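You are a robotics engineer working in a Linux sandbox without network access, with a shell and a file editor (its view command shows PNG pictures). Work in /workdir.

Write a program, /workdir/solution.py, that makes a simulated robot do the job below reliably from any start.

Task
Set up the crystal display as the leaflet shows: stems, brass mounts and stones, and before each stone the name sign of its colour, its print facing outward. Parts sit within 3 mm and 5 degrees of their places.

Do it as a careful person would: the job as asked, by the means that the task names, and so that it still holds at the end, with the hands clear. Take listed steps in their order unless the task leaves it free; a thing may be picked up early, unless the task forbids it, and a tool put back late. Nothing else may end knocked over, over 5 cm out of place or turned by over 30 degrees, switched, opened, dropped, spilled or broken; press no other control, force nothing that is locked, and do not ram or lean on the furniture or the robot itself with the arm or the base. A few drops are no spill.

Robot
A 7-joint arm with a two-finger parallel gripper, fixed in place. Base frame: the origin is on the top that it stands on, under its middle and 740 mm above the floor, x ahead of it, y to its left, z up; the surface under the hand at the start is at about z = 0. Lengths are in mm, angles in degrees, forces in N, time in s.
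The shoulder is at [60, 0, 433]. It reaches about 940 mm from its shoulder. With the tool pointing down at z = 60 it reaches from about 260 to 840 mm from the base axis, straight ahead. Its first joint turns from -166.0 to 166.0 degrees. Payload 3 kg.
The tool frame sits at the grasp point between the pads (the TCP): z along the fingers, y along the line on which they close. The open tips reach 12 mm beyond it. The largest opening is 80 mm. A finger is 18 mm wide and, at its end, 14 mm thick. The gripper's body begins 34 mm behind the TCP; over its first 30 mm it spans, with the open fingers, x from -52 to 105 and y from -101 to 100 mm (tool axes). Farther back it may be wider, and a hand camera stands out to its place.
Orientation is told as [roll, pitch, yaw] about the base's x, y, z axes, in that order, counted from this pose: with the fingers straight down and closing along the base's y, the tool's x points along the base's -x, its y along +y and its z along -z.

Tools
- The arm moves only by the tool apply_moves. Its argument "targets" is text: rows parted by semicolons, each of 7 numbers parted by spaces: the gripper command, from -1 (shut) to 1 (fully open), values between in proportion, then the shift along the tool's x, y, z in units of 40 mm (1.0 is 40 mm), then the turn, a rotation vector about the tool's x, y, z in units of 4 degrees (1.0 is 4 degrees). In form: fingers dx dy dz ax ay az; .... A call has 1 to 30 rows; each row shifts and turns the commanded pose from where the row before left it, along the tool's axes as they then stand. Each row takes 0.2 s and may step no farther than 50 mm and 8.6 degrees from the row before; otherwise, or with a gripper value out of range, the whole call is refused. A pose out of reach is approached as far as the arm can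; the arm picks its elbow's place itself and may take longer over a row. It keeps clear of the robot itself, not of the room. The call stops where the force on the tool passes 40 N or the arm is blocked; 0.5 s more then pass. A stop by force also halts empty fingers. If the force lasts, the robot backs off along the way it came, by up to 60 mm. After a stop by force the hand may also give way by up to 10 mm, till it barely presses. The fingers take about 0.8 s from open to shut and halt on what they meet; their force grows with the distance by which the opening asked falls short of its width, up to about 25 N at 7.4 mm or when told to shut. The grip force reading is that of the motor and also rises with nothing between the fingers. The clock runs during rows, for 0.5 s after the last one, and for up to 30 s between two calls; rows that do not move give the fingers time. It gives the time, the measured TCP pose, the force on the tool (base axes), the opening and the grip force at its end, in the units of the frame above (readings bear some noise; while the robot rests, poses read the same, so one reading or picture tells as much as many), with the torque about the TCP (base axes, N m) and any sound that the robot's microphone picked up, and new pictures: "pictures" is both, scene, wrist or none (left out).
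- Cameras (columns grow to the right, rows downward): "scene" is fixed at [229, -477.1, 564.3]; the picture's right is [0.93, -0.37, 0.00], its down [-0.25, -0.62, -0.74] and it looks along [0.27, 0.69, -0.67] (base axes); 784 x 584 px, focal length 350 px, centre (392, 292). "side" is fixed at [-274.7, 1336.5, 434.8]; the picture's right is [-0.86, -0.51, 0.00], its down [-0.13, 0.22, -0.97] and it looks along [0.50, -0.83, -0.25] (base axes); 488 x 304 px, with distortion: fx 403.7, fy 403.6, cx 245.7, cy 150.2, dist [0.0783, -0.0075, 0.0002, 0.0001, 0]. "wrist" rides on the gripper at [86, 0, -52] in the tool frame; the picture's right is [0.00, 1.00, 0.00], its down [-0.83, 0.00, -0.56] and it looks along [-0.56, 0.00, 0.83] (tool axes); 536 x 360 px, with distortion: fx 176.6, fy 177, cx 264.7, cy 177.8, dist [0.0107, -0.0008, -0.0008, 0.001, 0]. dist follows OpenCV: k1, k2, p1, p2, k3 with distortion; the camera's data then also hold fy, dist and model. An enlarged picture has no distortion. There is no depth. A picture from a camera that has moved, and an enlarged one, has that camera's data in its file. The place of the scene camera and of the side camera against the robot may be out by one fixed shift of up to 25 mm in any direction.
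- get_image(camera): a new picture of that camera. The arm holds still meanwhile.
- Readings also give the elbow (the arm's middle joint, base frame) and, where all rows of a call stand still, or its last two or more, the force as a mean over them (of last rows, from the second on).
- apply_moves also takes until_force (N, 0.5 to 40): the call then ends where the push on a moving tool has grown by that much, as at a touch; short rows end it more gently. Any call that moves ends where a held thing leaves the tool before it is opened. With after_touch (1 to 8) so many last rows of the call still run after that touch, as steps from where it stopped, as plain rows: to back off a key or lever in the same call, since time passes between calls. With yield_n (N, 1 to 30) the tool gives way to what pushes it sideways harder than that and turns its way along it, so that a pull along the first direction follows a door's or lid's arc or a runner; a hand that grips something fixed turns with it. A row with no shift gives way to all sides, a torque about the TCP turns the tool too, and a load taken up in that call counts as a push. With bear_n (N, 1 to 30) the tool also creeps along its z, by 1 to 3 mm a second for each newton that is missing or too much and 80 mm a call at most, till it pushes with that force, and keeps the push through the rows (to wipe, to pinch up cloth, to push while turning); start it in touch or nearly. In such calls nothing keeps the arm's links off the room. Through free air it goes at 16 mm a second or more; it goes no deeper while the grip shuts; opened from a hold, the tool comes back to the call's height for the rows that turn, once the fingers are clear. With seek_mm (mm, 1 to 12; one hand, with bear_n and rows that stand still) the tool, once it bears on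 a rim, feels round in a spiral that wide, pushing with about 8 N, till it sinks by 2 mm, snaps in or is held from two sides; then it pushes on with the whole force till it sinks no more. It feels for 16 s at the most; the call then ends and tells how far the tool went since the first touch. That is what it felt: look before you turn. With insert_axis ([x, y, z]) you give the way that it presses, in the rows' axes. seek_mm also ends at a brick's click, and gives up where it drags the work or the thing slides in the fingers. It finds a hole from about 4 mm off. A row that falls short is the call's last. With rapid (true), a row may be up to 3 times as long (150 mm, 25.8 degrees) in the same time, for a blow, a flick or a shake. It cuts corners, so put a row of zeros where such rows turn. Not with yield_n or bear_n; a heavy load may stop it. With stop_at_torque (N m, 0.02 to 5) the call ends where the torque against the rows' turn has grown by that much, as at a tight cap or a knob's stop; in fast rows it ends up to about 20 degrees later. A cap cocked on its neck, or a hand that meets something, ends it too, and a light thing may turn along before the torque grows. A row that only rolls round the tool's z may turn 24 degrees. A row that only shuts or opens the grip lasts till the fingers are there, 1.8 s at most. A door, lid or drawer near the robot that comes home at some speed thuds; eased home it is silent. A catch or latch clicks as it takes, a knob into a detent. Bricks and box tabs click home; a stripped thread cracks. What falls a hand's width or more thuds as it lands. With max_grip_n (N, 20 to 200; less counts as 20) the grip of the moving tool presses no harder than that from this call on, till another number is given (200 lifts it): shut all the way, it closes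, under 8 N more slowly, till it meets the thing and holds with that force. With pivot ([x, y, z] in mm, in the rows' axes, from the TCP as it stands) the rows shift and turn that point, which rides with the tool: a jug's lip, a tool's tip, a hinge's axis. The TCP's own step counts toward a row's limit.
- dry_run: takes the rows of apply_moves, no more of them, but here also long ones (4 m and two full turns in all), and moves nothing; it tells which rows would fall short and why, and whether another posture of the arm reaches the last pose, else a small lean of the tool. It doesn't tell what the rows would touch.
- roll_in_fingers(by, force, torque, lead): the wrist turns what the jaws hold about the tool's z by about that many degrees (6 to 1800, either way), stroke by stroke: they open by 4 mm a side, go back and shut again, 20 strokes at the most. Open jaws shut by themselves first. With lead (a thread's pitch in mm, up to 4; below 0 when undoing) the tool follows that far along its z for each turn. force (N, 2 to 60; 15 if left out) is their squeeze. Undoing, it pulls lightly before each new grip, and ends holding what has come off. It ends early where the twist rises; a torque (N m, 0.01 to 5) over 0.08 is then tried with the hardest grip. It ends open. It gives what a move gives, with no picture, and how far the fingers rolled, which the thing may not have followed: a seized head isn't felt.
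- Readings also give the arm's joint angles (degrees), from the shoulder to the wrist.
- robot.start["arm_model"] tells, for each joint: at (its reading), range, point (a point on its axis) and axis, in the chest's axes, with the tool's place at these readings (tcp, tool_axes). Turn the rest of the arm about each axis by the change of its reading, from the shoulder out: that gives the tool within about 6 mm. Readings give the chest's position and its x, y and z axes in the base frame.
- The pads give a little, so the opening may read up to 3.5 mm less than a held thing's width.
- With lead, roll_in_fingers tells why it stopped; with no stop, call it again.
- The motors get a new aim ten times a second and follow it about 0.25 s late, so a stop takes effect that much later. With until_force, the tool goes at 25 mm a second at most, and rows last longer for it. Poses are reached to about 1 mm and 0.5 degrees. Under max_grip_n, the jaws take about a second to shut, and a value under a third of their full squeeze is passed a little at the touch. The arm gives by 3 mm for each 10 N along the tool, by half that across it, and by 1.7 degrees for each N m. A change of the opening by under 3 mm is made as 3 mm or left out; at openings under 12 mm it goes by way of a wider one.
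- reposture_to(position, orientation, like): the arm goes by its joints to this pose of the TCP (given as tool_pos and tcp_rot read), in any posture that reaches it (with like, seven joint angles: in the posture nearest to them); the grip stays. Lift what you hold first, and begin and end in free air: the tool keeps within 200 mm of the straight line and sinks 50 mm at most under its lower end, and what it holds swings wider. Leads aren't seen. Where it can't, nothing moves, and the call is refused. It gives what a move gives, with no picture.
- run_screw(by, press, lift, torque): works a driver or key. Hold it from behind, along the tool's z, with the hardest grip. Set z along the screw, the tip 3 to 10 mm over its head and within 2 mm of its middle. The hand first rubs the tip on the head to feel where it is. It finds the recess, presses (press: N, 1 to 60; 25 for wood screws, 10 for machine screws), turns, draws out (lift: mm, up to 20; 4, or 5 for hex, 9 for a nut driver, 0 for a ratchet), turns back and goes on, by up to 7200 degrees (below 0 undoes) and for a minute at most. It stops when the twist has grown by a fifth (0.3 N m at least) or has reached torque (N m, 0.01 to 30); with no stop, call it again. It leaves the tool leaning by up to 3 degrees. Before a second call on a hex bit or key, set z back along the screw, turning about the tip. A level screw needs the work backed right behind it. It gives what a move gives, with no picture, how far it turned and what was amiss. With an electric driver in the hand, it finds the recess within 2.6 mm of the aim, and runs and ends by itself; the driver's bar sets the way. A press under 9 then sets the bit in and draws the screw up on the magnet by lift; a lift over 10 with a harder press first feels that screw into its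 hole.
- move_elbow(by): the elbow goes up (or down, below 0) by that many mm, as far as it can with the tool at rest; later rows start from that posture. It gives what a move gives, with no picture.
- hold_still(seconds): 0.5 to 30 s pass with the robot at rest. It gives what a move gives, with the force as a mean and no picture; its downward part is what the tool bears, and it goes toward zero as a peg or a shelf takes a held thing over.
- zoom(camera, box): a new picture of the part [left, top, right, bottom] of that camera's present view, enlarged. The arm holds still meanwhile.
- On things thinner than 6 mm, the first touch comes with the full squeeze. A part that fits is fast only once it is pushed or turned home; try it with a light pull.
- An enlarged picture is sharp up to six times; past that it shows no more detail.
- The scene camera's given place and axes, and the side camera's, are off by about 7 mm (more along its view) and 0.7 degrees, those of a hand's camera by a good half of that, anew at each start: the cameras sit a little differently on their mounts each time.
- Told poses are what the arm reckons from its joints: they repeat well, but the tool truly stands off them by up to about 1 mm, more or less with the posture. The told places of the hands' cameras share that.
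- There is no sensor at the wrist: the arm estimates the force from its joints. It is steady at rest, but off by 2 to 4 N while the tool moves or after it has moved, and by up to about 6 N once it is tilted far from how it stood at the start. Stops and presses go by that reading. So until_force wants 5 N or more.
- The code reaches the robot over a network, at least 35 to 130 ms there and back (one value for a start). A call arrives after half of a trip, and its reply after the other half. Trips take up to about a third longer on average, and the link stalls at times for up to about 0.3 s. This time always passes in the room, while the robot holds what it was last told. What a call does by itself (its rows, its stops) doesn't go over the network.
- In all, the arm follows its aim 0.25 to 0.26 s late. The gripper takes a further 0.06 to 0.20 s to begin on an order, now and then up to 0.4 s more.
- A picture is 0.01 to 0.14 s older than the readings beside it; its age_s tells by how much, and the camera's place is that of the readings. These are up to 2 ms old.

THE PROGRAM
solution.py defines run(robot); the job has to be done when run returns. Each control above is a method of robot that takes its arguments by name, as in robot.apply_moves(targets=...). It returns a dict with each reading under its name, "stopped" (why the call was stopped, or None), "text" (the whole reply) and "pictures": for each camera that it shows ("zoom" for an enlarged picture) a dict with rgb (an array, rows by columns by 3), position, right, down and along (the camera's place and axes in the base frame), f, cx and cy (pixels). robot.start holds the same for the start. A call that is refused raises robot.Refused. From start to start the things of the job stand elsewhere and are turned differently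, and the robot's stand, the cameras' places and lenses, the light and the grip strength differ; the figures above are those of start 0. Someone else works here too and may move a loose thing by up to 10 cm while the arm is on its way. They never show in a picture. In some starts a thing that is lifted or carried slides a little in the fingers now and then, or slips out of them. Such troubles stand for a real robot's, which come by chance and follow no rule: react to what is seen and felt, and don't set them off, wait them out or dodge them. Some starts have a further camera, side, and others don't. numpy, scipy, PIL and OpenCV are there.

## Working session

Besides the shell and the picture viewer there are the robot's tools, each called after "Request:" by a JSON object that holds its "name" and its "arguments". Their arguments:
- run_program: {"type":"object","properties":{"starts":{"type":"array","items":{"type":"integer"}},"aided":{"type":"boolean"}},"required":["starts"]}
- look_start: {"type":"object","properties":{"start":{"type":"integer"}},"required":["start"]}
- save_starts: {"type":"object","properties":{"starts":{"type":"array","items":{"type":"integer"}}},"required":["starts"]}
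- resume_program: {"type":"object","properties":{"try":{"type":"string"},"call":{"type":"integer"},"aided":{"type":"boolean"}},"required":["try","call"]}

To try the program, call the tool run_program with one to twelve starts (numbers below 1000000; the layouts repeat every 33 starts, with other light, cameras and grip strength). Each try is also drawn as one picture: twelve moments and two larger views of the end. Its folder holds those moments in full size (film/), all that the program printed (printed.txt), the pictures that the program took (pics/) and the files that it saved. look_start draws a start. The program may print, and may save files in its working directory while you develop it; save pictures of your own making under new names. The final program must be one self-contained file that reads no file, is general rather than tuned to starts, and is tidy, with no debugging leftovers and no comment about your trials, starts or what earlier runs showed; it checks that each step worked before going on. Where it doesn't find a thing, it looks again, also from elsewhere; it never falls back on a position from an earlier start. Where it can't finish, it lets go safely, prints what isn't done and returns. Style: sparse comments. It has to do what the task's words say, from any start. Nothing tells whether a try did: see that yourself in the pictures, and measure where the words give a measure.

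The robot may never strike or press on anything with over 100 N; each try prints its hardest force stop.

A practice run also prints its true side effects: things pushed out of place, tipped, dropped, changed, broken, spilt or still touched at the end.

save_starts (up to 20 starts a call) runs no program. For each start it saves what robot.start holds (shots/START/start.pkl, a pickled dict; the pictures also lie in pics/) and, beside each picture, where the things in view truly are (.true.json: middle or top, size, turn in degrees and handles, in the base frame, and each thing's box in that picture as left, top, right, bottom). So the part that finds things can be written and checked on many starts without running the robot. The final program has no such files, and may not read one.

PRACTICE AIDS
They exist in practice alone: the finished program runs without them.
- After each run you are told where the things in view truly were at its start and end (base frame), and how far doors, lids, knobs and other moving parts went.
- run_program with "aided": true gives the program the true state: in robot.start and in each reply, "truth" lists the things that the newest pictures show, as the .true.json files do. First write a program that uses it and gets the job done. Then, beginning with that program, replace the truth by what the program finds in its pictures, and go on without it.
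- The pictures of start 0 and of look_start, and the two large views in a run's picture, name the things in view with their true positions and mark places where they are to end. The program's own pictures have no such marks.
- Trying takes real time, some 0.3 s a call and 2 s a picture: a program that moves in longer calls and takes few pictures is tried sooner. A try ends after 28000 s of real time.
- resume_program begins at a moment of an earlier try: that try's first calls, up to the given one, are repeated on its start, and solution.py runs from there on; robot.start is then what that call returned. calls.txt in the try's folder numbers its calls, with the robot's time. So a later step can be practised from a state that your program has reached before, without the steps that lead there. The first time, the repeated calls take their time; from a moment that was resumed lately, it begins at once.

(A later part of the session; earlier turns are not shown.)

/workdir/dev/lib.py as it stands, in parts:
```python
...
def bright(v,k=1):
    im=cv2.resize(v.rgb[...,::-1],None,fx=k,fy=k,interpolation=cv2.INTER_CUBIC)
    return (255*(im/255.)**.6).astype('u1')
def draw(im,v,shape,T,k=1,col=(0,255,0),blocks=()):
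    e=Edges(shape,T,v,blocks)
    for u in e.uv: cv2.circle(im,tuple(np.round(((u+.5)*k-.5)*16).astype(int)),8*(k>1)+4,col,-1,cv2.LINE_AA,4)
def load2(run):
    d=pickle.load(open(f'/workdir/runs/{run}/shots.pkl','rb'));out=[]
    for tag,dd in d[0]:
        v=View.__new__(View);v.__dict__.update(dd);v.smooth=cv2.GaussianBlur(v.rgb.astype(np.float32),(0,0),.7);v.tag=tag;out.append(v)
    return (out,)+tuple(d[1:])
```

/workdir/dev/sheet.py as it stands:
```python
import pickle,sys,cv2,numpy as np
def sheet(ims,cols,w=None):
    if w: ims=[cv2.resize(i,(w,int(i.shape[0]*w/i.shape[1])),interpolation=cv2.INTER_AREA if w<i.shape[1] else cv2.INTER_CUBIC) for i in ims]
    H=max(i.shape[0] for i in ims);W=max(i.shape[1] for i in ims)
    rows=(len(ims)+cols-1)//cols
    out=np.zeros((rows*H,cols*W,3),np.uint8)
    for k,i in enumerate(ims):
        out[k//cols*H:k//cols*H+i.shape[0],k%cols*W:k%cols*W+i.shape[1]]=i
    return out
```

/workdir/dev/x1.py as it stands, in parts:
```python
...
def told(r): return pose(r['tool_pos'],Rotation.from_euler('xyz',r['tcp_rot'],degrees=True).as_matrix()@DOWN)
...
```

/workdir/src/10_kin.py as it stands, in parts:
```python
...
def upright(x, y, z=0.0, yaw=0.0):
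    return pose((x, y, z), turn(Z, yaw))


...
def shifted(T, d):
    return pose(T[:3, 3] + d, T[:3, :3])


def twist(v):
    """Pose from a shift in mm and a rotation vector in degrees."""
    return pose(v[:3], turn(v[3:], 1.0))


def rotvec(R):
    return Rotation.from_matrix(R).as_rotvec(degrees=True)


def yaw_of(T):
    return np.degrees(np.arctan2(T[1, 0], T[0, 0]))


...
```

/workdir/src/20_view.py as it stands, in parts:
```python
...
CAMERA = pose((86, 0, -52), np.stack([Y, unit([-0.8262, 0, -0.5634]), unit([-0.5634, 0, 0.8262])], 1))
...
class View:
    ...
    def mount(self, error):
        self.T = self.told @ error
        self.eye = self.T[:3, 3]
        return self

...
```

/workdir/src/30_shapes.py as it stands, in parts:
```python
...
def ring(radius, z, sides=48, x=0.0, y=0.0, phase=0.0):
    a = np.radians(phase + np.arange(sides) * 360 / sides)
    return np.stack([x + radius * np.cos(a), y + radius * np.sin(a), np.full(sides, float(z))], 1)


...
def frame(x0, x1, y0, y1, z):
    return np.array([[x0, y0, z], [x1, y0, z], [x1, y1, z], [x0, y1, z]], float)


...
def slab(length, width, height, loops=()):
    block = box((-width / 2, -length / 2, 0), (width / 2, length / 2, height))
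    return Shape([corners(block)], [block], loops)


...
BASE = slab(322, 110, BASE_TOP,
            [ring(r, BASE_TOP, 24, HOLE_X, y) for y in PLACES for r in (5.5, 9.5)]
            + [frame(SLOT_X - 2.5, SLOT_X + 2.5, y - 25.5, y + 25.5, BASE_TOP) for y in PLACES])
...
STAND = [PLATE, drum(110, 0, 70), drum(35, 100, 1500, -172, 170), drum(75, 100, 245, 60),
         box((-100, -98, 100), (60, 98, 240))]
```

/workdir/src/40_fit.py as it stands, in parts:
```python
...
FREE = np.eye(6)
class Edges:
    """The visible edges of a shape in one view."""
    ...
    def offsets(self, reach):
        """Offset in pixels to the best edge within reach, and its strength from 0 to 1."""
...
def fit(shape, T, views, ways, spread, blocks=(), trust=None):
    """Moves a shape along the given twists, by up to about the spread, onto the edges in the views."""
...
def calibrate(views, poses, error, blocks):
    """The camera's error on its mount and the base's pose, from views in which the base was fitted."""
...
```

```bash
cd /workdir && cat src/50_plan.py src/60_arm.py dev/lib.py dev/e5.py
```

```text
# ---------------------------------------------------------------- keeping clear

# Balls (x, y, z, radius) that cover the arm, by link, and the hand, in the tool's frame.
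ARM_BALLS = {
    2: [(0, 0, -200, 62), (0, 0, -130, 60), (0, 0, -70, 60)],
    3: [(0, 0, -55, 60), (0, 0, 55, 60), (-50, 50, 0, 60)],
    4: [(0, 0, -280, 60), (0, 10, -220, 60), (0, 55, -165, 45), (0, 78, -115, 38), (0, 82, -65, 40),
        (0, 60, 0, 60), (0, 90, 0, 46)],
    5: [(0, 0, 8, 52), (44, 0, 5, 50), (88, 40, 0, 48), (88, -10, 0, 47)],
}
HAND_BALLS = np.array(
    [(x, y, -45, 11) for x in (-9, 0, 9) for y in np.linspace(-91, 91, 15)]
    + [(0, y, z, 21) for y in np.linspace(-83, 83, 9) for z in (-62, -82)]
    + [(-41, y, z, 13.5) for y in (-7, 7) for z in (-52, -68)]
    + [(88, -6, -61, 19), (88, 6, -61, 19), (58, 0, -77, 11), (40, 0, -84, 11), (0, 0, -96, 32), (0, 0, -125, 46),
       (0, 0, -155, 45), (0, -66, -122, 25), (0, 60, -118, 16), (0, 90, -105, 14)], float)
FINGER_BALLS = np.array([(x, y, z, 5) for x in (-4.5, 4.5) for y in (5, 9.5) for z in (7.5, -2)]
                        + [(0, 11, -12, 9.5), (0, 15, -24, 11.5)], float)
ARM_LINK = np.concatenate([[k] * len(b) for k, b in ARM_BALLS.items()])
ARM_SPOT = np.concatenate([np.array(b, float) for b in ARM_BALLS.values()])
FAR = 60.0


def finger_balls(opening):
    one = FINGER_BALLS + [0, opening / 2, 0, 0]
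    return np.r_[one, one * [1, -1, 1, 1]]


def hand_balls(opening):
    return np.r_[HAND_BALLS, finger_balls(opening)]


def balls_of(shape, T):
    """Balls that fill a shape."""
    balls = []
    for block in shape.blocks:
        r = min(block.half.min(), 7.0)
        steps = [np.linspace(r - h, h - r, int(np.ceil((h - r) / 4)) + 1) for h in block.half]
        pts = np.stack(np.meshgrid(*steps), -1).reshape(-1, 3)
        if block.round:
            pts = np.concatenate([ring(block.half[0] - r, z, 12 if block.half[0] > r else 1) for z in steps[2]])
        balls.append(np.c_[apply(T @ block.T, pts), np.full(len(pts), r)])
    return np.concatenate(balls)


def gaps(pts, radii, blocks):
    """Least distance of each set of balls (n, balls, 3) from the blocks, up to FAR."""
    least = np.full(len(pts), FAR)
    middle = pts.mean(1)
    size = (np.linalg.norm(pts - middle[:, None], axis=-1) + radii).max(1)
    for block in blocks:
        near = block.distance(middle) - size < least
        if near.any():
            least[near] = np.minimum(least[near], (block.distance(pts[near]) - radii).min(1))
    return least


def carried(balls, origins, axes):
    return balls[:, :3] @ axes.transpose(0, 2, 1) + origins[:, None]


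def hand_gaps(poses, balls, blocks):
    poses = np.reshape(poses, (-1, 4, 4))
    return gaps(carried(balls, poses[:, :3, 3], poses[:, :3, :3]), balls[:, 3], blocks)


def segment_gaps(pts, radii, a, b, radius):
    run = (b - a)[:, None]
    part = np.clip(((pts - a[:, None]) * run).sum(-1) / (run ** 2).sum(-1), 0, 1)
    return (np.linalg.norm(pts - a[:, None] - part[..., None] * run, axis=-1) - radii).min(1) - radius


def arm_gaps(q, blocks):
    """Clearance of the arm's links from the blocks, and of wrist and hand from the arm."""
    p, R = link_frames(q)
    pts = p[:, ARM_LINK] + np.einsum('nbij,bj->nbi', R[:, ARM_LINK], ARM_SPOT[:, :3])
    least = gaps(pts, ARM_SPOT[:, 3], blocks)
    big = HAND_BALLS[HAND_BALLS[:, 3] > 13]
    hand = carried(big, p[:, 6], R[:, 6])
    ends = np.concatenate([pts[:, -7:], hand], 1)
    radii = np.r_[ARM_SPOT[-7:, 3], big[:, 3]]
    across = 65 * R[:, 1, :, 2]
    for a, b in ((p[:, 0] - 200 * Z, p[:, 0]), (p[:, 0] - across, p[:, 0] + across), (p[:, 0], p[:, 2])):
        least = np.minimum(least, segment_gaps(ends, radii, a, b, 58) + 6)
    return np.minimum(least, segment_gaps(hand, big[:, 3], p[:, 4] - 120 * R[:, 4, :, 2], p[:, 3], 55) + 6)


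def posture_costs(q):
    room = joint_room(q)
    return ((np.maximum(0, 1 - room / [25, 25, 25, 12, 25, 25, 25]) ** 2).sum(1) * 3
            + (q[:, 2] / 110) ** 2 + (q[:, 4] / 110) ** 2 + (np.maximum(0, abs(q[:, 0]) - 100) / 50) ** 2)


def best_postures(poses, blocks, start=None, count=1):
    """Postures for the last of a row of nearby tool poses from which the others can be tracked.

    Each comes as (cost, joints at every pose)."""
    q = postures(poses[0])
    q = q[joint_room(q).min(1) > 2.5]
    if not len(q):
        return []
    q = q[np.argsort(posture_costs(q))[:70]]
    cost, trail = np.zeros(len(q)), np.zeros((len(q), 0, 7))
    for k, T in enumerate(poses):
        miss = 0
        if k:
            q, miss = track(q, T)
        gap = arm_gaps(q, blocks)
        keep = (miss < 0.5) & (joint_room(q).min(1) > 2.5) & (gap > 8)
        if not keep.any():
            return []
        cost = np.maximum(cost, posture_costs(q) + 2 * np.maximum(0, 1 - gap / 40) ** 2)[keep]
        q, trail = q[keep], np.concatenate([trail, q[:, None]], 1)[keep]
    cost = cost + (abs(trail[:, -1] - trail[:, 0]).max(1) / 50) ** 2
    if start is not None:
        cost = cost + abs(q - start) @ [1, 1, 1, 1, 1, 1, 0.5] / 400
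    picks = []
    for i in np.argsort(cost):
        if len(picks) < count and all(abs(q[i] - t[-1]).max() > 30 for _, t in picks):
            picks.append((cost[i], trail[i]))
    return picks


class Router:
    """Finds ways through joint space that keep arm, hand and load off the blocks."""

    def __init__(self, balls, blocks):
        self.balls, self.blocks = balls, blocks
        self.rng = np.random.default_rng(1)

    def gaps(self, q):
        p, R = link_frames(q)
        hand = gaps(carried(self.balls, p[:, 6], R[:, 6]), self.balls[:, 3], self.blocks)
        lean = R[:, 6, 2, 2]
        return np.where(lean > 0.3, -1, np.minimum(hand, arm_gaps(q, self.blocks)))

    def clear(self, a, b):
        q = np.linspace(a, b, int(abs(b - a) @ [0.9, 0.9, 0.7, 0.7, 0.3, 0.3, 0.15]) + 3)
        need = np.full(len(q), self.margin)
        for end, gap in self.ends:
            need = np.minimum(need, gap - 1.5 + 0.6 * abs(q - end).max(1))
        return all((self.gaps(q[k::4]) >= need[k::4]).all() for k in (2, 0, 1, 3) if k < len(q))

    def lifted(self, q, height):
        T = tool_pose(q)
        for z in np.arange(T[2, 3] + 40, height + 39, 40):
            T[2, 3] = z
            inward = T[:3, 3] - SHOULDER
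            T[:2, 3] += unit(inward[:2]) * np.clip(400 - np.hypot(*inward[:2]), -1, 1) * 12
            higher, miss = track(q, T)
            if miss[0] < 30:
                q = np.clip(higher[0], JOINT_MIN + 3, JOINT_MAX - 3)
        return q

    def route(self, start, goal):
        self.ends = [(q, self.gaps(q)[0]) for q in (start, goal)]
        for self.margin in (22.0, 12.0):
            for height in (0, 130, 190, 250, 320, 400):
                way = [start, self.lifted(start, height), self.lifted(goal, height), goal]
                if all(self.clear(a, b) for a, b in zip(way, way[1:])):
                    return self.shortened(way)
            way = self.explore(start, goal)
            if way:
                return self.shortened(way)
        return None

    def explore(self, start, goal):
        trees = [[(start, None)], [(goal, None)]]
        for k in range(260):
            mix = self.rng.uniform()
            aim = mix * start + (1 - mix) * goal + self.rng.normal(0, 1, 7) * [25, 25, 25, 25, 30, 30, 20]
            aim = np.clip(aim, JOINT_MIN + 5, JOINT_MAX - 5)
            tips = []
            for tree in trees[::1 if k % 2 else -1]:
                node = min(tree, key=lambda n: abs(n[0] - aim).sum())
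                reach = min(1, (400 if tips else 30) / max(abs(aim - node[0]).max(), 1e-6))
                aim = node[0] + reach * (aim - node[0])
                if not self.clear(node[0], aim):
                    break
                tree.append((aim, node))
                tips.append(tree[-1])
            if len(tips) == 2:
                halves = [[], []]
                for half, node in zip(halves, tips[::1 if k % 2 else -1]):
                    while node:
                        half.append(node[0])
                        node = node[1]
                return halves[0][::-1] + halves[1][1:]
        return None

    def shortened(self, way):
        short, i = [way[0]], 0
        while i < len(way) - 1:
            i = next(j for j in range(len(way) - 1, i, -1) if j == i + 1 or self.clear(way[i], way[j]))
            if abs(way[i] - short[-1]).max() > 1e-6:
                short.append(way[i])
        return short


# ---------------------------------------------------------------- driving the arm

class Arm:
    """The robot's controls in terms of poses, with its latest readings."""

    def __init__(self, robot):
        self.robot = robot
        self.grip = 1.0
        self.error = np.eye(4)
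        self.read(robot.start)

    def read(self, reply):
        self.reply = reply
        R = Rotation.from_euler('xyz', reply['tcp_rot'], degrees=True).as_matrix() @ DOWN
        self.T = pose(reply['tool_pos'], R)
        self.q = np.array(reply['joint angles'], float)
        self.opening = float(reply['gripper_width'])
        self.force = np.array(reply['ft_force'], float)
        self.stopped = reply['stopped']

    def rows(self, start, goal, step, rest=0):
        shift, spin = goal[:3, 3] - start[:3, 3], rotvec(start[:3, :3].T @ goal[:3, :3])
        count = int(np.clip(np.ceil(max(np.linalg.norm(shift) / step, np.linalg.norm(spin) / 6)), 1, 30 - rest))
        rows = [np.r_[self.grip, (start[:3, :3] @ turn(spin, k / count)).T @ shift / count / 40, spin / count / 4]
                for k in range(count)]
        rows += [np.r_[self.grip, np.zeros(6)]] * rest
        return ';'.join(' '.join('%.5f' % v for v in row) for row in rows)

    def miss(self, goal):
        return np.linalg.norm(goal[:3, 3] - self.T[:3, 3])

    def slide(self, goal, step=20.0, rest=0, **options):
        """Moves the tool in a straight line; tells whether it went unhindered."""
        self.read(self.robot.apply_moves(targets=self.rows(self.T, goal, step, rest), **options))
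        return not self.stopped and self.miss(goal) < 3

    def can_slide(self, goal):
        return 'fall short:' not in self.robot.dry_run(targets=self.rows(self.T, goal, 20.0))['text']

    def open_to(self, width):
        self.grip = float(np.clip(width / 40 - 1, -1, 1))
        self.slide(self.T, rest=2)

    def hop(self, q):
        T = tool_pose(q)
        angles = Rotation.from_matrix(T[:3, :3] @ DOWN.T).as_euler('xyz', degrees=True)
        try:
            self.read(self.robot.reposture_to(position=T[:3, 3].tolist(), orientation=angles.tolist(),
                                              like=q.tolist()))
        except self.robot.Refused:
            return False
        return not self.stopped and self.miss(T) < 6

    def follow(self, way):
        for a, b in zip(way, way[1:]):
            for q in np.linspace(a, b, int(np.ceil((abs(b - a) / [45, 35, 45, 35, 50, 50, 120]).max())) + 1)[1:]:
                if not self.hop(q):
                    return False
        return True

    def look(self, around=None, border=1.15):
        """A wrist picture, enlarged to the given points if there are any."""
        if around is None:
            picture = self.robot.get_image(camera='wrist')['pictures']['wrist']
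        else:
            lens = self.robot.start['pictures']['wrist']
            size = np.array(lens['rgb'].shape[1::-1], float)
            c = apply(inv(self.T @ CAMERA @ self.error), around)
            uv = np.clip(c[:, :2] / np.maximum(c[:, 2:], 1) * lens['f'] + [lens['cx'], lens['cy']], 0, size)
            half = size / 2 * np.clip((np.ptp(uv, axis=0) * border / size).max(), 1 / 6, 0.99)
            middle = np.clip((uv.min(0) + uv.max(0)) / 2, half, size - half)
            frame_box = np.r_[middle - half, middle + half].round(1).tolist()
            picture = self.robot.zoom(camera='wrist', box=frame_box)['pictures']['zoom']
        return View(picture, self.T, self.opening).mount(self.error)
import sys,glob,time,json; sys.path.insert(0,'/workdir/dev')
from sheet import *
for _f in sorted(glob.glob('/workdir/src/*.py')): exec(compile(open(_f).read(),_f,'exec'))
np.set_printoptions(suppress=True,precision=2,linewidth=160)
def load(run):
    return [View(p,p['tool'],p['width']) for p in pickle.load(open(f'/workdir/runs/{run}/shots.pkl','rb'))]
def bright(v,k=1):
    im=cv2.resize(v.rgb[...,::-1],None,fx=k,fy=k,interpolation=cv2.INTER_CUBIC)
    return (255*(im/255.)**.6).astype('u1')
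def draw(im,v,shape,T,k=1,col=(0,255,0),blocks=()):
    e=Edges(shape,T,v,blocks)
    for u in e.uv: cv2.circle(im,tuple(np.round(((u+.5)*k-.5)*16).astype(int)),8*(k>1)+4,col,-1,cv2.LINE_AA,4)
def load2(run):
    d=pickle.load(open(f'/workdir/runs/{run}/shots.pkl','rb'));out=[]
    for tag,dd in d[0]:
        v=View.__new__(View);v.__dict__.update(dd);v.smooth=cv2.GaussianBlur(v.rgb.astype(np.float32),(0,0),.7);v.tag=tag;out.append(v)
    return (out,)+tuple(d[1:])
import pickle,time
def tool_at(p,yaw,tilt): return pose(p,turn(Z,yaw)@turn(Y,tilt)@DOWN)
def run(robot):
    arm=Arm(robot); shots=[]
    def snap(around=None,tag=''):
        v=arm.look(around); shots.append((tag,v.__dict__.copy())); del shots[-1][1]['smooth']; return v
    q=np.array([0,-34,0,142,0,82,0.]);V=[]
    h0=np.degrees(np.arctan2(arm.T[1,3],arm.T[0,3]-60));hs=[-90,-45,0,45,90]
    for h in [h0]+(hs if h0<0 else hs[::-1]):
        q[0]=h; arm.hop(q.copy())
        if h!=h0: V.append(snap(tag='survey'))
    table,half,mat=find_table(V)
    L=find_leaflet(V,table,half,mat)
    bl=STAND+[b.moved(L.T).grown(3) for b in LEAFLET.blocks]; out=[]
    for sh,tu in ((BASE,(0,180)),(STEM_RACK,(0,)),(SIGN_RACK,(0,))):
        f=find_block(V,table,half,mat,sh,bl,tu);out.append(f.T);bl=bl+[b.moved(f.T).grown(3) for b in sh.blocks]
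    base,stems,signs=out
    blocks=[b.grown(5) for b in bl]+[box((-3000,-3000,-100),(3000,3000,70)),box((half[0]+15,-2000,0),(2000,2000,2000)).moved(table),box((-10,-110,0),(10,110,135)).moved(stems)]
    def view(p,dist,yaw,tilt,pts,tag,alpha=25):
        R=turn(Z,yaw)@turn(Y,tilt)@DOWN
        d=R@turn(Y,-alpha)@Z
        T=pose(np.array(p)-d*dist-R@CAMERA[:3,3],R)
        if hand_gaps(T,hand_balls(80),blocks)[0]<8: return
        P=best_postures([T],blocks,arm.q)
        if not P: return
        t=time.time();way=Router(hand_balls(80),blocks).route(arm.q,P[0][1][-1])
        if way is None: print('no way',tag);return
        t1=time.time();ok=arm.follow(way)
        print(tag,yaw,tilt,ok,len(way),'%.1f %.1f'%(t1-t,time.time()-t1),(arm.q-way[-1]).round(),arm.stopped)
        for a in pts: snap(a,tag)
        return True
    by=yaw_of(base);cb=apply(base,BASE.points)
    for yaw,tilt in ((0,0),(0,25),(0,-20),(90,0),(-90,0),(180,0),(45,15),(-45,15),(135,10),(-135,10)):
        view(apply(base,(0,0,34)),230,by+yaw,tilt,[cb,apply(base,frame(-55,55,-45,45,34))],'base')
    for yaw in (0,90,180,-90,45):
        view(apply(signs,(0,0,30)),190,by+yaw,0,[apply(signs,SIGN_RACK.points),apply(signs,frame(-30,30,-25,25,30))],'signs')
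        view(apply(stems,(0,0,60)),220,by+yaw,0,[apply(stems,np.r_[STEM_RACK.points,frame(0,0,-100,100,135)]),apply(stems,frame(-20,20,-20,20,55))],'stems')
    for name,p in PARTS:
        n=0
        for yaw,tilt in ((0,0),(90,-15),(180,0),(-90,-15),(45,0),(-45,0),(135,0),(-135,0)):
            if n<4 and view(p,175,by+yaw,tilt,[p+corners(box((-22,-22,-25),(22,22,25)))],name,30): n+=1
    arm.slide(shifted(arm.T,[0,0,40]))
    for k in range(4):
        arm.slide(arm.T);print('zero',arm.T[:3,3],arm.reply['tcp_rot'])
    for d in ([.3,0,0],)*4+([-.3,0,0],)*4+([0,.3,0],)*4:
        arm.slide(shifted(arm.T,d));print(d,arm.T[:3,3],arm.reply['tcp_rot'])
    G=shifted(arm.T,[10,-20,30])
    for k in range(5):
        arm.slide(G);print('conv',(arm.T[:3,3]-G[:3,3]).round(2),rotvec(arm.T[:3,:3]@G[:3,:3].T).round(2))
    pickle.dump((shots,out,L.T),open('shots.pkl','wb'))
    print('\n'*3000)
PARTS=[('mount',np.array([351,344,13.])),('purple',np.array([496,-474,33.])),('green',np.array([610,-268,29.])),('blue',np.array([346,-330,35.])),('pink',np.array([807,-234,22.])),('yellow',np.array([342,-170,25.])),('mount2',np.array([442,37,13.]))]
```

```bash
cd /workdir
cat dev/sheet.py; cat > dev/t1.py <<'E'
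from lib import *
V,poses,L=load2('007_start17')
print([ (i,v.tag,int(v.focal[0]),v.rgb.shape) for i,v in enumerate(V)])
ims=[bright(v) for v in V if v.tag=='base']
cv2.imwrite('a.png',sheet(ims[:12],4)) if False else None
import inspect;print(inspect.getsource(sheet))
E
cd dev && python t1.py
```

```text
import pickle,sys,cv2,numpy as np
def sheet(ims,cols,w=None):
    if w: ims=[cv2.resize(i,(w,int(i.shape[0]*w/i.shape[1])),interpolation=cv2.INTER_AREA if w<i.shape[1] else cv2.INTER_CUBIC) for i in ims]
    H=max(i.shape[0] for i in ims);W=max(i.shape[1] for i in ims)
    rows=(len(ims)+cols-1)//cols
    out=np.zeros((rows*H,cols*W,3),np.uint8)
    for k,i in enumerate(ims):
        out[k//cols*H:k//cols*H+i.shape[0],k%cols*W:k%cols*W+i.shape[1]]=i
    return out
[(0, 'survey', 176, (360, 536, 3)), (1, 'survey', 176, (360, 536, 3)), (2, 'survey', 176, (360, 536, 3)), (3, 'survey', 176, (360, 536, 3)), (4, 'survey', 176, (360, 536, 3)), (5, 'base', 284, (357, 536, 3)), (6, 'base', 685, (357, 536, 3)), (7, 'base', 314, (357, 536, 3)), (8, 'base', 632, (357, 536, 3)), (9, 'base', 264, (357, 536, 3)), (10, 'base', 861, (357, 536, 3)), (11, 'base', 239, (357, 536, 3)), (12, 'base', 843, (357, 536, 3)), (13, 'base', 240, (357, 536, 3)), (14, 'base', 846, (357, 536, 3)), (15, 'base', 283, (357, 536, 3)), (16, 'base', 686, (357, 536, 3)), (17, 'base', 225, (357, 536, 3)), (18, 'base', 497, (357, 536, 3)), (19, 'base', 225, (357, 536, 3)), (20, 'base', 498, (357, 536, 3)), (21, 'base', 231, (357, 536, 3)), (22, 'base', 504, (357, 536, 3)), (23, 'base', 230, (357, 536, 3)), (24, 'base', 504, (357, 536, 3)), (25, 'signs', 284, (357, 536, 3)), (26, 'signs', 1040, (357, 536, 3)), (27, 'stems', 362, (357, 536, 3)), (28, 'stems', 1056, (357, 536, 3)), (29, 'signs', 389, (357, 536, 3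)), (30, 'signs', 1056, (357, 536, 3)), (31, 'stems', 233, (357, 536, 3)), (32, 'stems', 1056, (357, 536, 3)), (33, 'signs', 284, (357, 536, 3)), (34, 'signs', 1040, (357, 536, 3)), (35, 'stems', 361, (357, 536, 3)), (36, 'stems', 1056, (357, 536, 3)), (37, 'signs', 390, (357, 536, 3)), (38, 'signs', 1056, (357, 536, 3)), (39, 'stems', 233, (357, 536, 3)), (40, 'stems', 1056, (357, 536, 3)), (41, 'signs', 303, (357, 536, 3)), (42, 'signs', 809, (357, 536, 3)), (43, 'stems', 273, (357, 536, 3)), (44, 'stems', 1056, (357, 536, 3)), (45, 'mount', 685, (357, 536, 3)), (46, 'mount', 682, (357, 536, 3)), (47, 'mount', 686, (357, 536, 3)), (48, 'mount', 679, (357, 536, 3)), (49, 'purple', 686, (357, 536, 3)), (50, 'purple', 680, (357, 536, 3)), (51, 'purple', 686, (357, 536, 3)), (52, 'purple', 682, (357, 536, 3)), (53, 'green', 686, (357, 536, 3)), (54, 'green', 682, (357, 536, 3)), (55, 'green', 688, (357, 536, 3)), (56, 'green', 682, (357, 536, 3)), (57, 'blue', 686, (357, 536, 3)), (58, 'blue', 681, (357, 536, 3)), (59, 'blue', 687, (357, 536, 3)), (60, 'blue', 680, (357, 536, 3)), (61, 'pink', 687, (357, 536, 3)), (62, 'pink', 686, (357, 536, 3)), (63, 'pink', 682, (357, 536, 3)), (64, 'pink', 850, (357, 536, 3)), (65, 'yellow', 685, (357, 536, 3)), (66, 'yellow', 684, (357, 536, 3)), (67, 'yellow', 687, (357, 536, 3)), (68, 'yellow', 681, (357, 536, 3)), (69, 'mount2', 686, (357, 536, 3)), (70, 'mount2', 683, (357, 536, 3)), (71, 'mount2', 687, (357, 536, 3)), (72, 'mount2', 680, (357, 536, 3))]
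def sheet(ims,cols,w=None):
    if w: ims=[cv2.resize(i,(w,int(i.shape[0]*w/i.shape[1])),interpolation=cv2.INTER_AREA if w<i.shape[1] else cv2.INTER_CUBIC) for i in ims]
    H=max(i.shape[0] for i in ims);W=max(i.shape[1] for i in ims)
    rows=(len(ims)+cols-1)//cols
    out=np.zeros((rows*H,cols*W,3),np.uint8)
    for k,i in enumerate(ims):
        out[k//cols*H:k//cols*H+i.shape[0],k%cols*W:k%cols*W+i.shape[1]]=i
    return out
```

```bash
cd /workdir/dev && cat > t1.py <<'E'
from lib import *
V,poses,L=load2('007_start17')
B=[v for v in V if v.tag=='base']
t=time.time()
fits=[fit(BASE,poses[0],[v],FREE[[0,1,2,5]],(6,6,4,2)) for v in B[::2]]
for f in fits: print(f.T[:3,3],round(yaw_of(f.T),2),round(f.score,2),round(f.seen,2))
err,T=calibrate(B[::2],[f.T for f in fits],np.eye(4),[])
print(time.time()-t,err[:3,3],rotvec(err[:3,:3]),T[:3,3],yaw_of(T))
for v in V: v.mount(err)
fits=[fit(BASE,T,[v],FREE[[0,1,2,5]],(2,2,2,1)) for v in B[::2]]
for f in fits: print(f.T[:3,3],round(yaw_of(f.T),2),round(f.score,2),round(f.seen,2))
err,T=calibrate(B[::2],[f.T for f in fits],err,[])
print(time.time()-t,err[:3,3],rotvec(err[:3,:3]),T[:3,3],yaw_of(T))
for v in V: v.mount(err)
ims=[]
for v in B[:2]+B[4:8]:
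    im=bright(v,2);draw(im,v,BASE,T,2);ims.append(im)
cv2.imwrite('a.png',sheet(ims,2,900))
E
python t1.py
```

```text
[356.79 -37.35  -0.73] 44.99 0.79 1.0
[357.54 -36.46   0.57] 44.89 0.71 1.0
[356.16 -37.25  -2.11] 44.94 0.79 0.84
[364.2  -38.45  -0.8 ] 45.19 0.73 0.85
[357.92 -31.19  -0.28] 45.13 0.75 0.89
[364.86 -33.27  -0.65] 45.02 0.74 1.0
[360.78 -38.67   0.49] 45.05 0.76 0.98
[356.66 -34.15   0.07] 44.93 0.76 0.99
[365.61 -35.59  -0.07] 45.08 0.79 0.97
[361.8  -31.42   0.24] 45.14 0.77 0.98
0.7346072196960449 [1.47 2.4  3.84] [-0.08 -0.42 -0.28] [361.01 -35.04  -2.36] 45.17003463268262
[360.95 -35.12  -2.39] 45.15 0.78 0.85
[360.76 -34.91  -2.74] 45.15 0.72 1.0
[360.59 -35.01  -2.13] 45.18 0.8 0.84
[361.44 -35.14  -2.2 ] 45.18 0.74 0.85
[360.93 -34.76  -2.1 ] 45.14 0.75 0.89
[361.01 -35.23  -2.29] 45.15 0.75 0.85
[361.51 -35.11  -2.2 ] 45.23 0.77 0.98
[360.93 -34.97  -2.65] 45.14 0.77 0.99
[361.08 -34.75  -2.42] 45.17 0.8 0.97
[361.13 -35.18  -2.38] 45.23 0.77 0.98
1.3061165809631348 [1.58 2.23 3.94] [-0.11 -0.43 -0.31] [361.05 -35.01  -2.46] 45.191956883374594
```

View /workdir/dev/a.png

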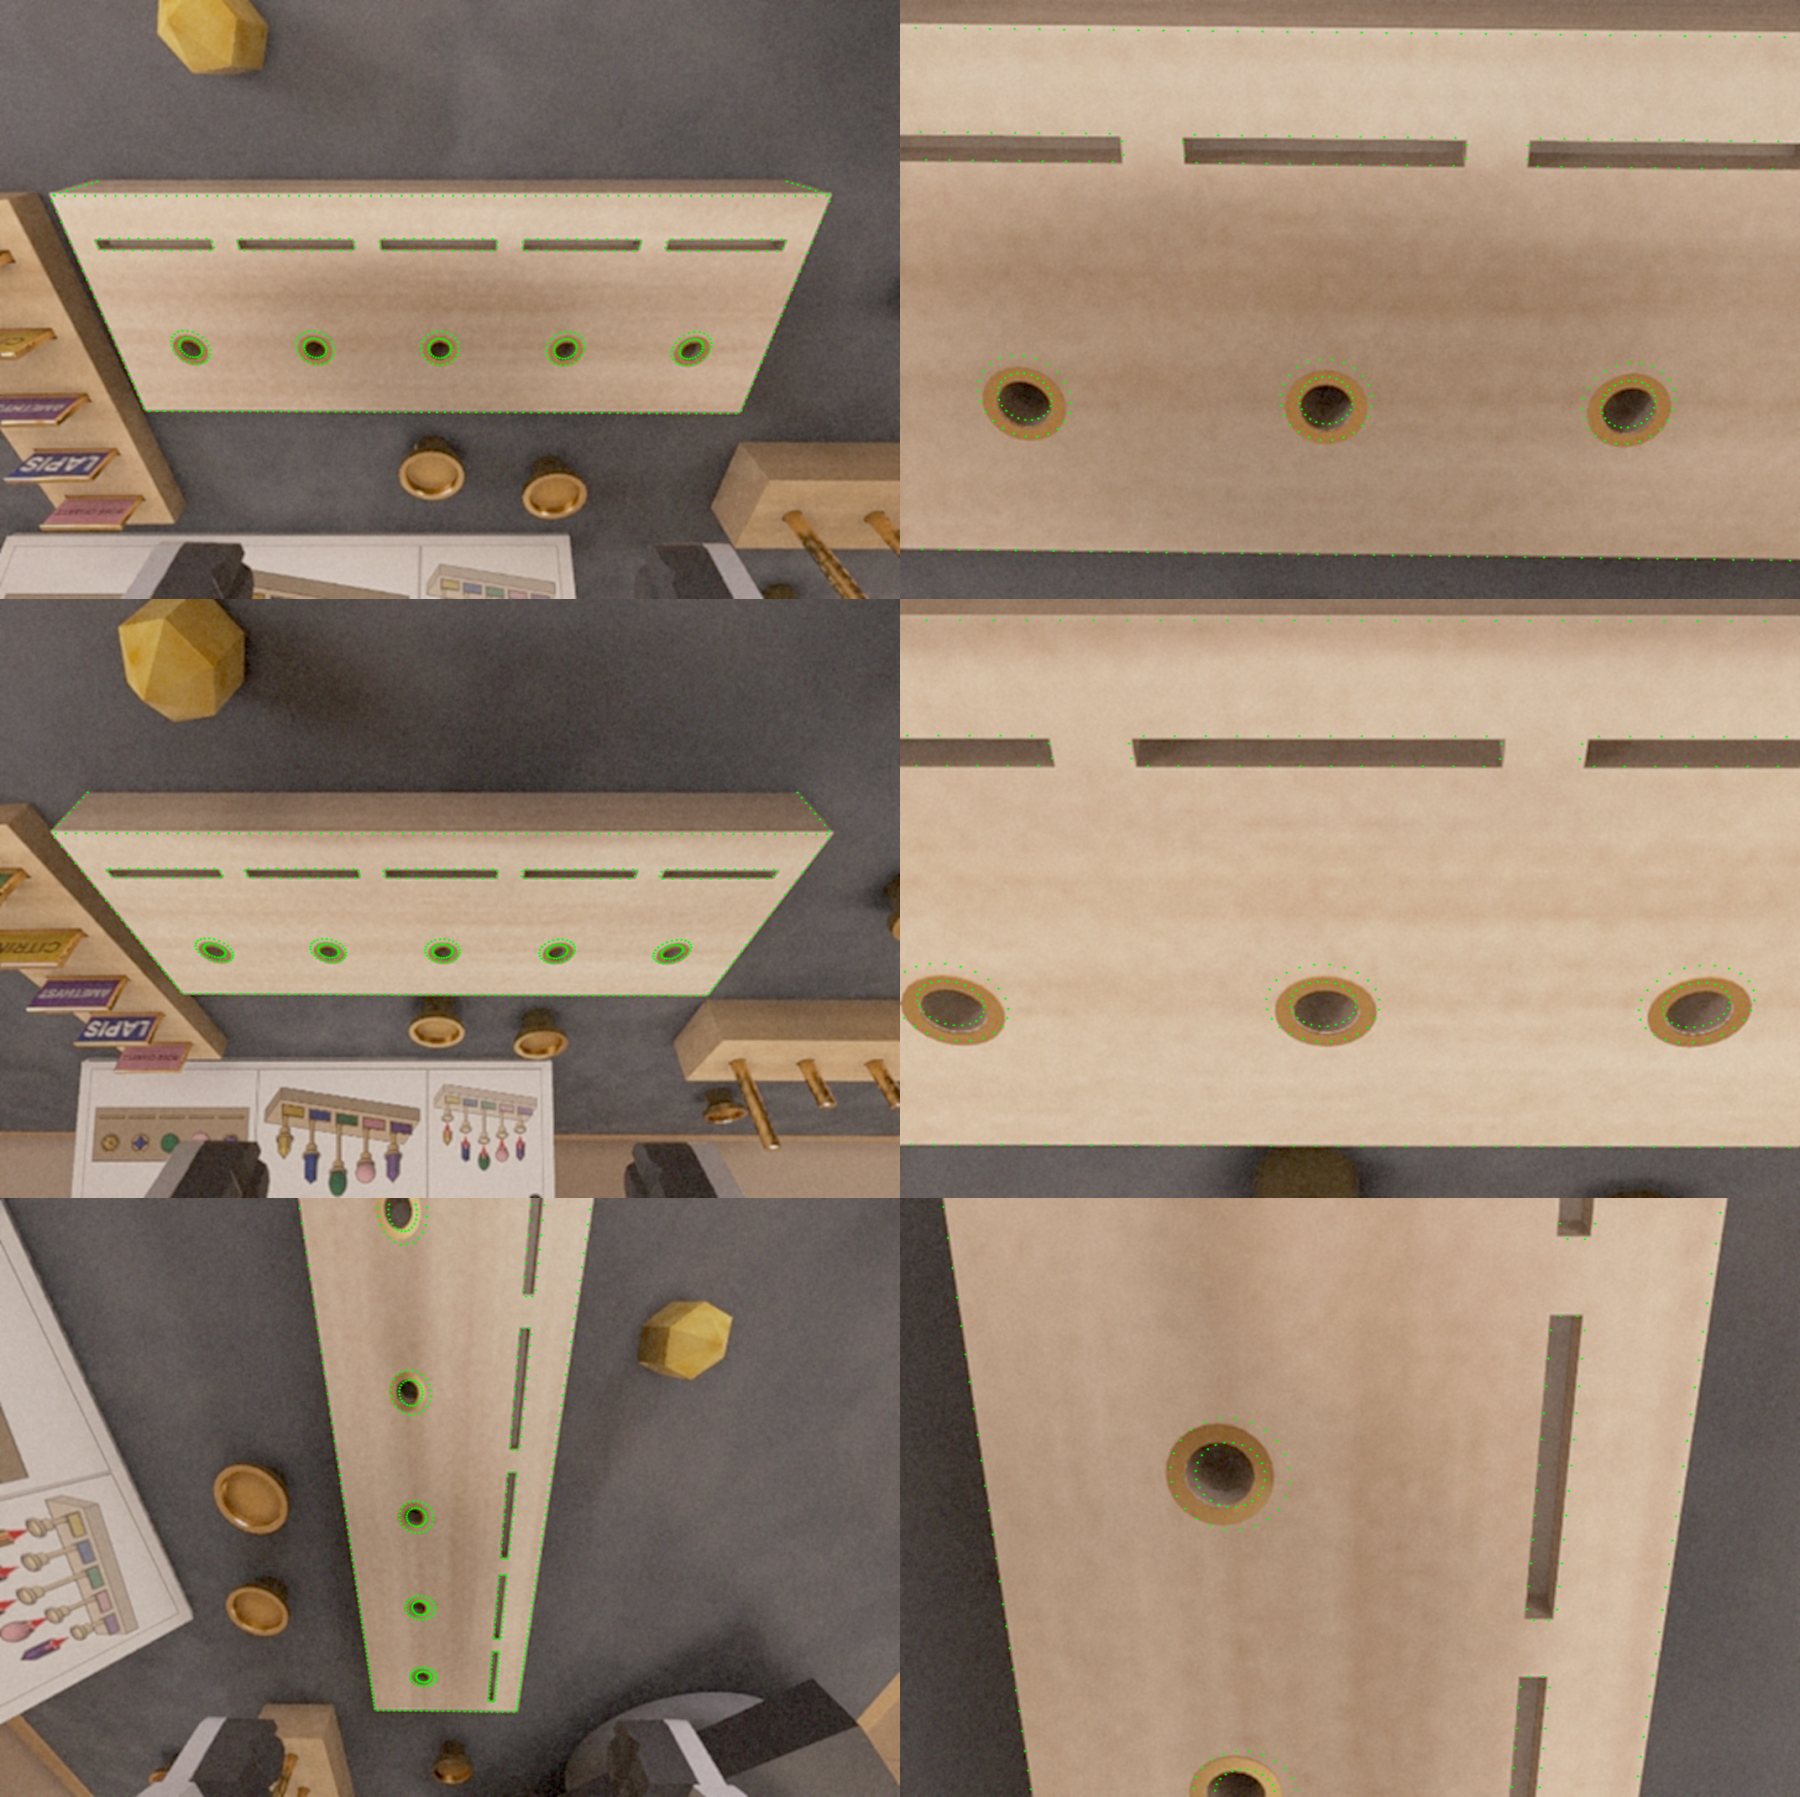

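```bash
cd /workdir/dev && cat > pfit.py <<'E'
from lib import *
from scipy.spatial import cKDTree
def pfit(make,p0,sig,views,reaches=(6,4,2.5,2,2),cam=None,slack=0.4,groups=None,blocks=()):
    """make(dict)->list of (Shape,T). cam: initial error twist or None (fixed)."""
    names=list(p0);n=len(names);groups=groups or list(range(len(views)));G=max(groups)+1
    x=np.r_[[p0[k] for k in names],np.zeros(6) if cam is None else cam,np.zeros(3*G)].astype(float)
    x0=x.copy();S=np.r_[[sig.get(k,3.) for k in names],[6,6,6,.8,.8,.8],np.full(3*G,slack)]
    def model(x):
        parts=make(dict(zip(names,x[:n])));out=[]
        for v,g in zip(views,groups):
            if cam is not None: v.mount(twist(x[n:n+6]))
            out.append([Edges(s,shifted(T,x[n+6+3*g:n+9+3*g]),v,blocks) for s,T in parts])
        return out
    for reach in reaches:
        E=model(x);tg=[]
        for es in E:
            row=[]
            for e in es:
                if len(e.uv)<2: row.append(None);continue
                off,sure=e.offsets(reach);row.append((e.uv+off[:,None]*e.normal,np.sqrt(sure*e.weight/e.weight.mean()),e.uv,e.normal))
            tg.append(row)
        def res(x):
            out=[]
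            for es,row in zip(model(x),tg):
                for e,t in zip(es,row):
                    if t is None: continue
                    i=cKDTree(np.c_[e.uv,8*e.normal**2,8*e.normal.prod(1)]).query(np.c_[t[2],8*t[3]**2,8*t[3].prod(1)])[1]
                    out.append(((t[0]-e.uv[i])*e.normal[i]).sum(1)*np.sign((e.normal[i]*t[3]).sum(1)))
            return np.concatenate(out)
        w0=np.concatenate([t[1] for row in tg for t in row if t is not None])
        r0=res(x);J=np.zeros((len(r0),len(x)))
        for k in range(n+6*(cam is not None)) if True else ():
            d=np.zeros(len(x));d[k]=.05 if k<n+3 else .01;J[:,k]=np.clip((res(x+d)-r0)/d[k],-60,60)
        owner=np.concatenate([np.full(len(t[1]),g) for row,g in zip(tg,groups) for t in row if t is not None])
        for a in range(3):
            d=np.zeros(len(x));d[n+6+a::3]=.05;col=np.clip((res(x+d)-r0)/.05,-60,60)
            for g in range(G): J[owner==g,n+6+3*g+a]=col[owner==g]
        s=np.zeros(len(x))
        for _ in range(5):
            w=w0**2/(1+((r0+J@s)/(.35*reach))**2)/3
            s=np.linalg.solve(J.T*w@J+np.diag(1/S**2),-J.T*w@r0-(x-x0)/S**2)
        x=x+s
    model(x)
    print({k:round(float(v),2) for k,v in zip(names,x)},'cam',x[n:n+6],'rms %.2f'%np.sqrt((w@(r0+J@s)**2)/w.sum()),'slack',x[n+6:].reshape(-1,3).std(0))
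    return dict(zip(names,x[:n])),x[n:n+6],x[n+6:].reshape(-1,3)
def show(make,p,views,sl,groups=None,cols=3,w=600,k=2):
    ims=[]
    for i,v in enumerate(views):
        im=bright(v,k)
        for s,T in make(p): draw(im,v,s,shifted(T,sl[groups[i] if groups else i]),k)
        ims.append(im)
    return ims
E
cat > t2.py <<'E'
from pfit import *
V,poses,L=load2('007_start17')
B=[v for v in V if v.tag=='base']
def make(p):
    ys=p['pitch']*np.arange(-2,3);h=p['top']
    return [(slab(p['len'],p['wid'],h,[ring(r,h,24,p['hx'],y) for y in ys for r in (p['r1'],p['r2'])]+[frame(p['sx']-p['sw']/2,p['sx']+p['sw']/2,y-p['sl']/2,y+p['sl']/2,h) for y in ys]),upright(p['x'],p['y'],0,p['yaw']))]
p0=dict(x=361,y=-35,yaw=45.2,top=31.5,len=322,wid=110,pitch=62,hx=17.5,r1=5.5,r2=9,sx=-35,sw=5,sl=51)
g=[i//2 for i in range(len(B))]
p,cam,sl=pfit(make,p0,{},B,cam=np.array([1.58,2.23,3.94,-.11,-.43,-.31]),groups=g)
print(sl)
ims=show(make,p,B,sl,g)
cv2.imwrite('a.png',sheet([ims[i] for i in (1,3,7,11)],2,900))
E
time python t2.py
```

```text
{'x': 360.7, 'y': -35.41, 'yaw': 45.14, 'top': 30.41, 'len': 324.27, 'wid': 111.55, 'pitch': 62.74, 'hx': 18.18, 'r1': 5.22, 'r2': 8.63, 'sx': -34.42, 'sw': 4.64, 'sl': 51.15} cam [ 1.54  2.07  3.17 -0.1  -0.43 -0.24] rms 0.22 slack [0.21 0.24 0.16]
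[[ 0.06  0.07  0.06]
 [-0.45 -0.19 -0.21]
 [-0.02  0.56  0.37]
 [ 0.05  0.15  0.01]
 [ 0.1  -0.13  0.15]
 [ 0.   -0.29 -0.04]
 [ 0.36 -0.25  0.27]
 [-0.3  -0.1  -0.13]
 [ 0.13  0.2  -0.  ]
 [ 0.05 -0.02  0.03]]
real	0m5.045s
user	0m5.572s
sys	0m0.260s
```

View /workdir/dev/a.png

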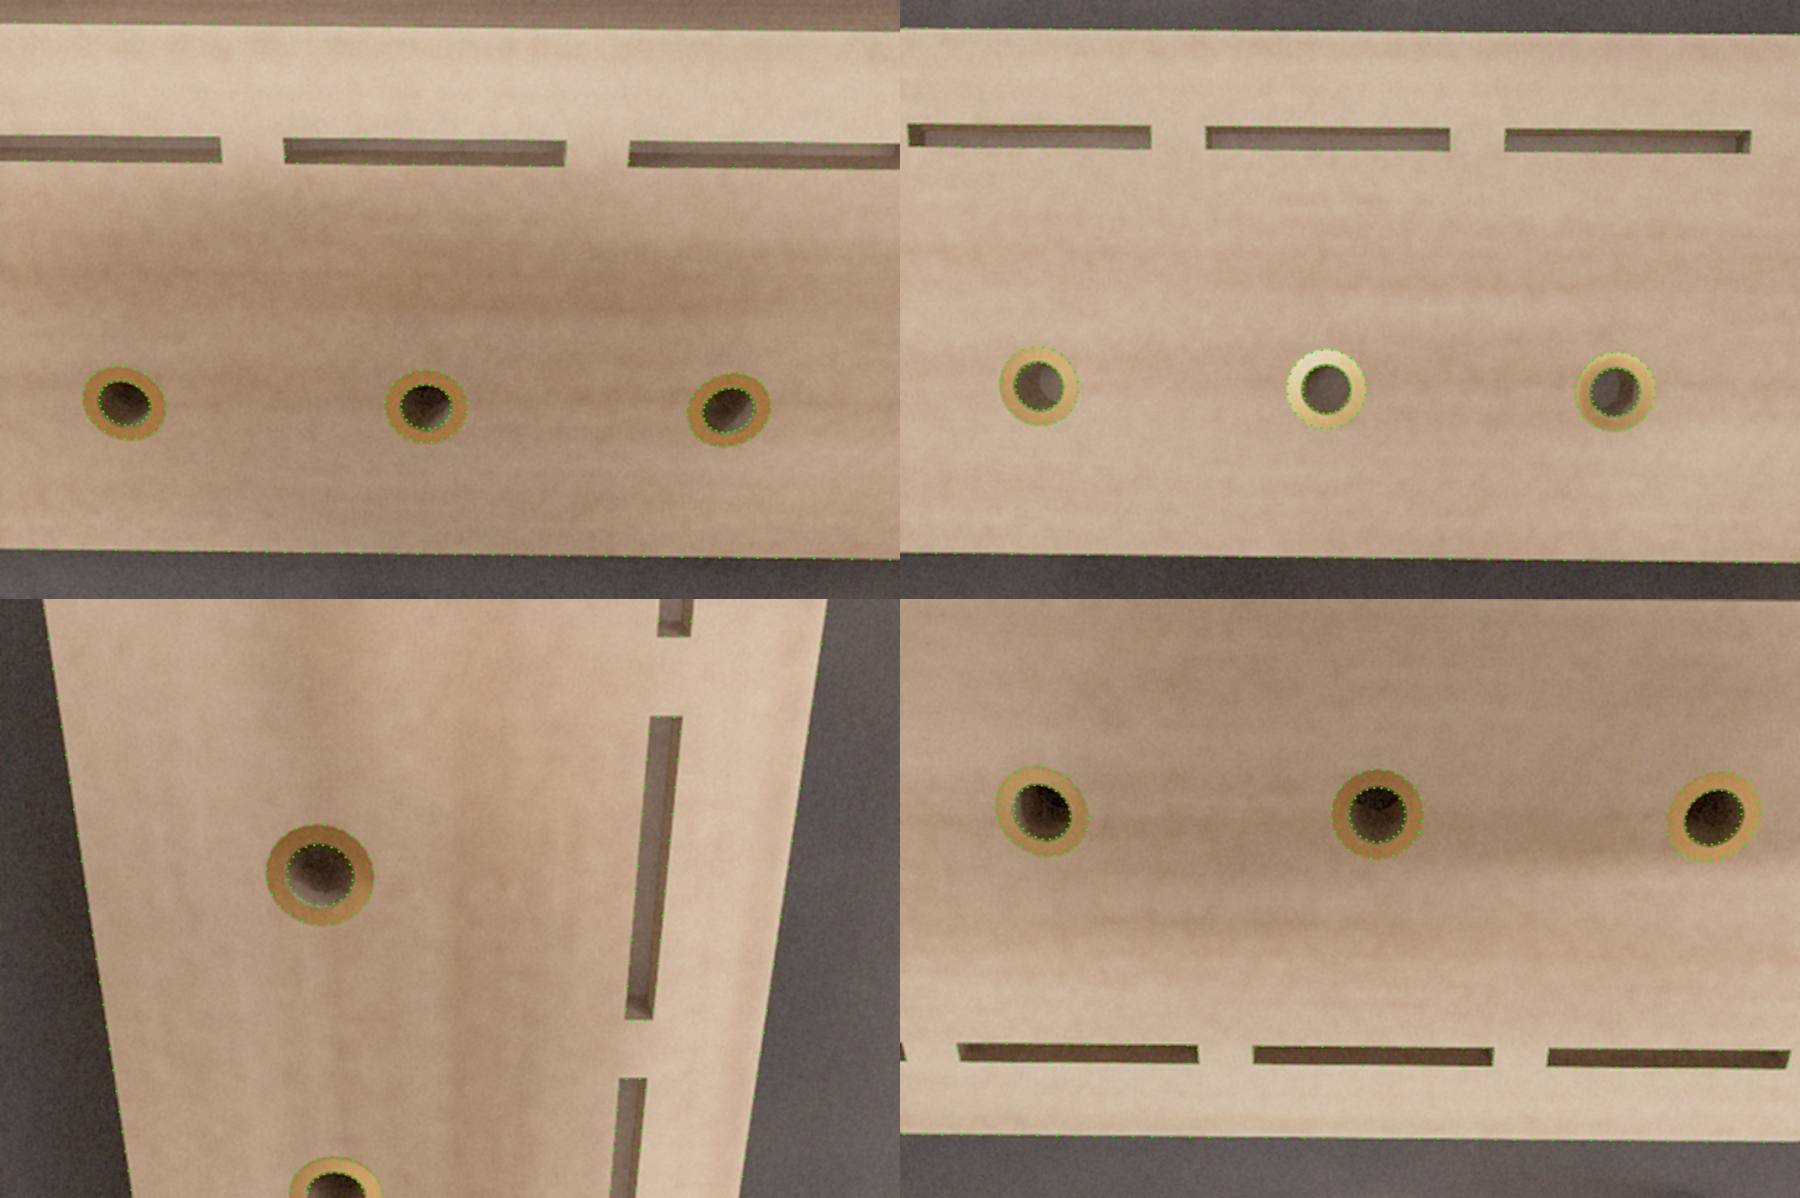

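```bash
cd /workdir/dev && cat > t2.py <<'E'
from pfit import *
V,poses,L=load2('007_start17')
B=[v for v in V if v.tag=='base']
def make(p):
    ys=p['pitch']*np.arange(-2,3);h=p['top']
    return [(slab(p['len'],p['wid'],h,[ring(r,h,24,p['hx'],y) for y in ys for r in (p['r1'],p['r2'])]+[frame(p['sx']-p['sw']/2,p['sx']+p['sw']/2,y-p['sl']/2,y+p['sl']/2,h) for y in ys]),upright(p['x'],p['y'],0,p['yaw']))]
p0=dict(x=360.7,y=-35.4,yaw=45.2,top=30.4,len=320,wid=110,pitch=62,hx=18,r1=5.2,r2=8.5,sx=-34,sw=4.6,sl=50.6)
g=[i//2 for i in range(len(B))]+[10,11,12]
for sig in ({},{'pitch':.001}):
  p,cam,sl=pfit(make,p0,sig,B+V[1:4],cam=np.array([1.58,2.23,3.94,-.11,-.43,-.31]),groups=g,blocks=STAND,reaches=(5,3,2,2))
  print(sl[-3:])
for v in V: v.mount(twist(cam))
ims=[bright(v) for v in V if v.tag in('signs','stems')]
cv2.imwrite('a.png',sheet(ims[:16],4,500))
print([np.round(v.told[:3,3]-(v.tool@CAMERA)[:3,3],2) for v in V[::9]])
E
time python t2.py
```

```text
{'x': 360.68, 'y': -35.41, 'yaw': 45.03, 'top': 30.12, 'len': 321.37, 'wid': 110.56, 'pitch': 62.18, 'hx': 18.01, 'r1': 5.18, 'r2': 8.55, 'sx': -34.11, 'sw': 4.61, 'sl': 50.69} cam [ 1.61  1.5   5.48 -0.12 -0.47 -0.15] rms 0.25 slack [0.22 0.27 0.16]
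[[ 0.3  -0.21  0.18]
 [ 0.   -0.12  0.09]
 [ 0.01  0.24  0.12]]
{'x': 360.67, 'y': -35.4, 'yaw': 45.02, 'top': 30.07, 'len': 320.48, 'wid': 110.25, 'pitch': 62.0, 'hx': 17.96, 'r1': 5.16, 'r2': 8.53, 'sx': -34.01, 'sw': 4.59, 'sl': 50.55} cam [ 1.63  1.38  6.17 -0.11 -0.47 -0.14] rms 0.25 slack [0.23 0.27 0.16]
[[ 0.32 -0.13  0.17]
 [ 0.   -0.09  0.11]
 [-0.02  0.16  0.11]]
[array([-0.35, -0.52,  0.59]), array([-0.74, -0.67,  0.02]), array([-0.39, -0.69,  0.41]), array([-0.71, -0.47,  0.4 ]), array([1.09, 0.07, 0.15]), array([-0.71, -0.37,  0.4 ]), array([ 0.31, -0.81, -0.1 ]), array([-0.59,  0.8 ,  0.14]), array([-0.28,  0.5 , -0.16])]
real	0m9.960s
user	0m11.019s
sys	0m0.192s
```

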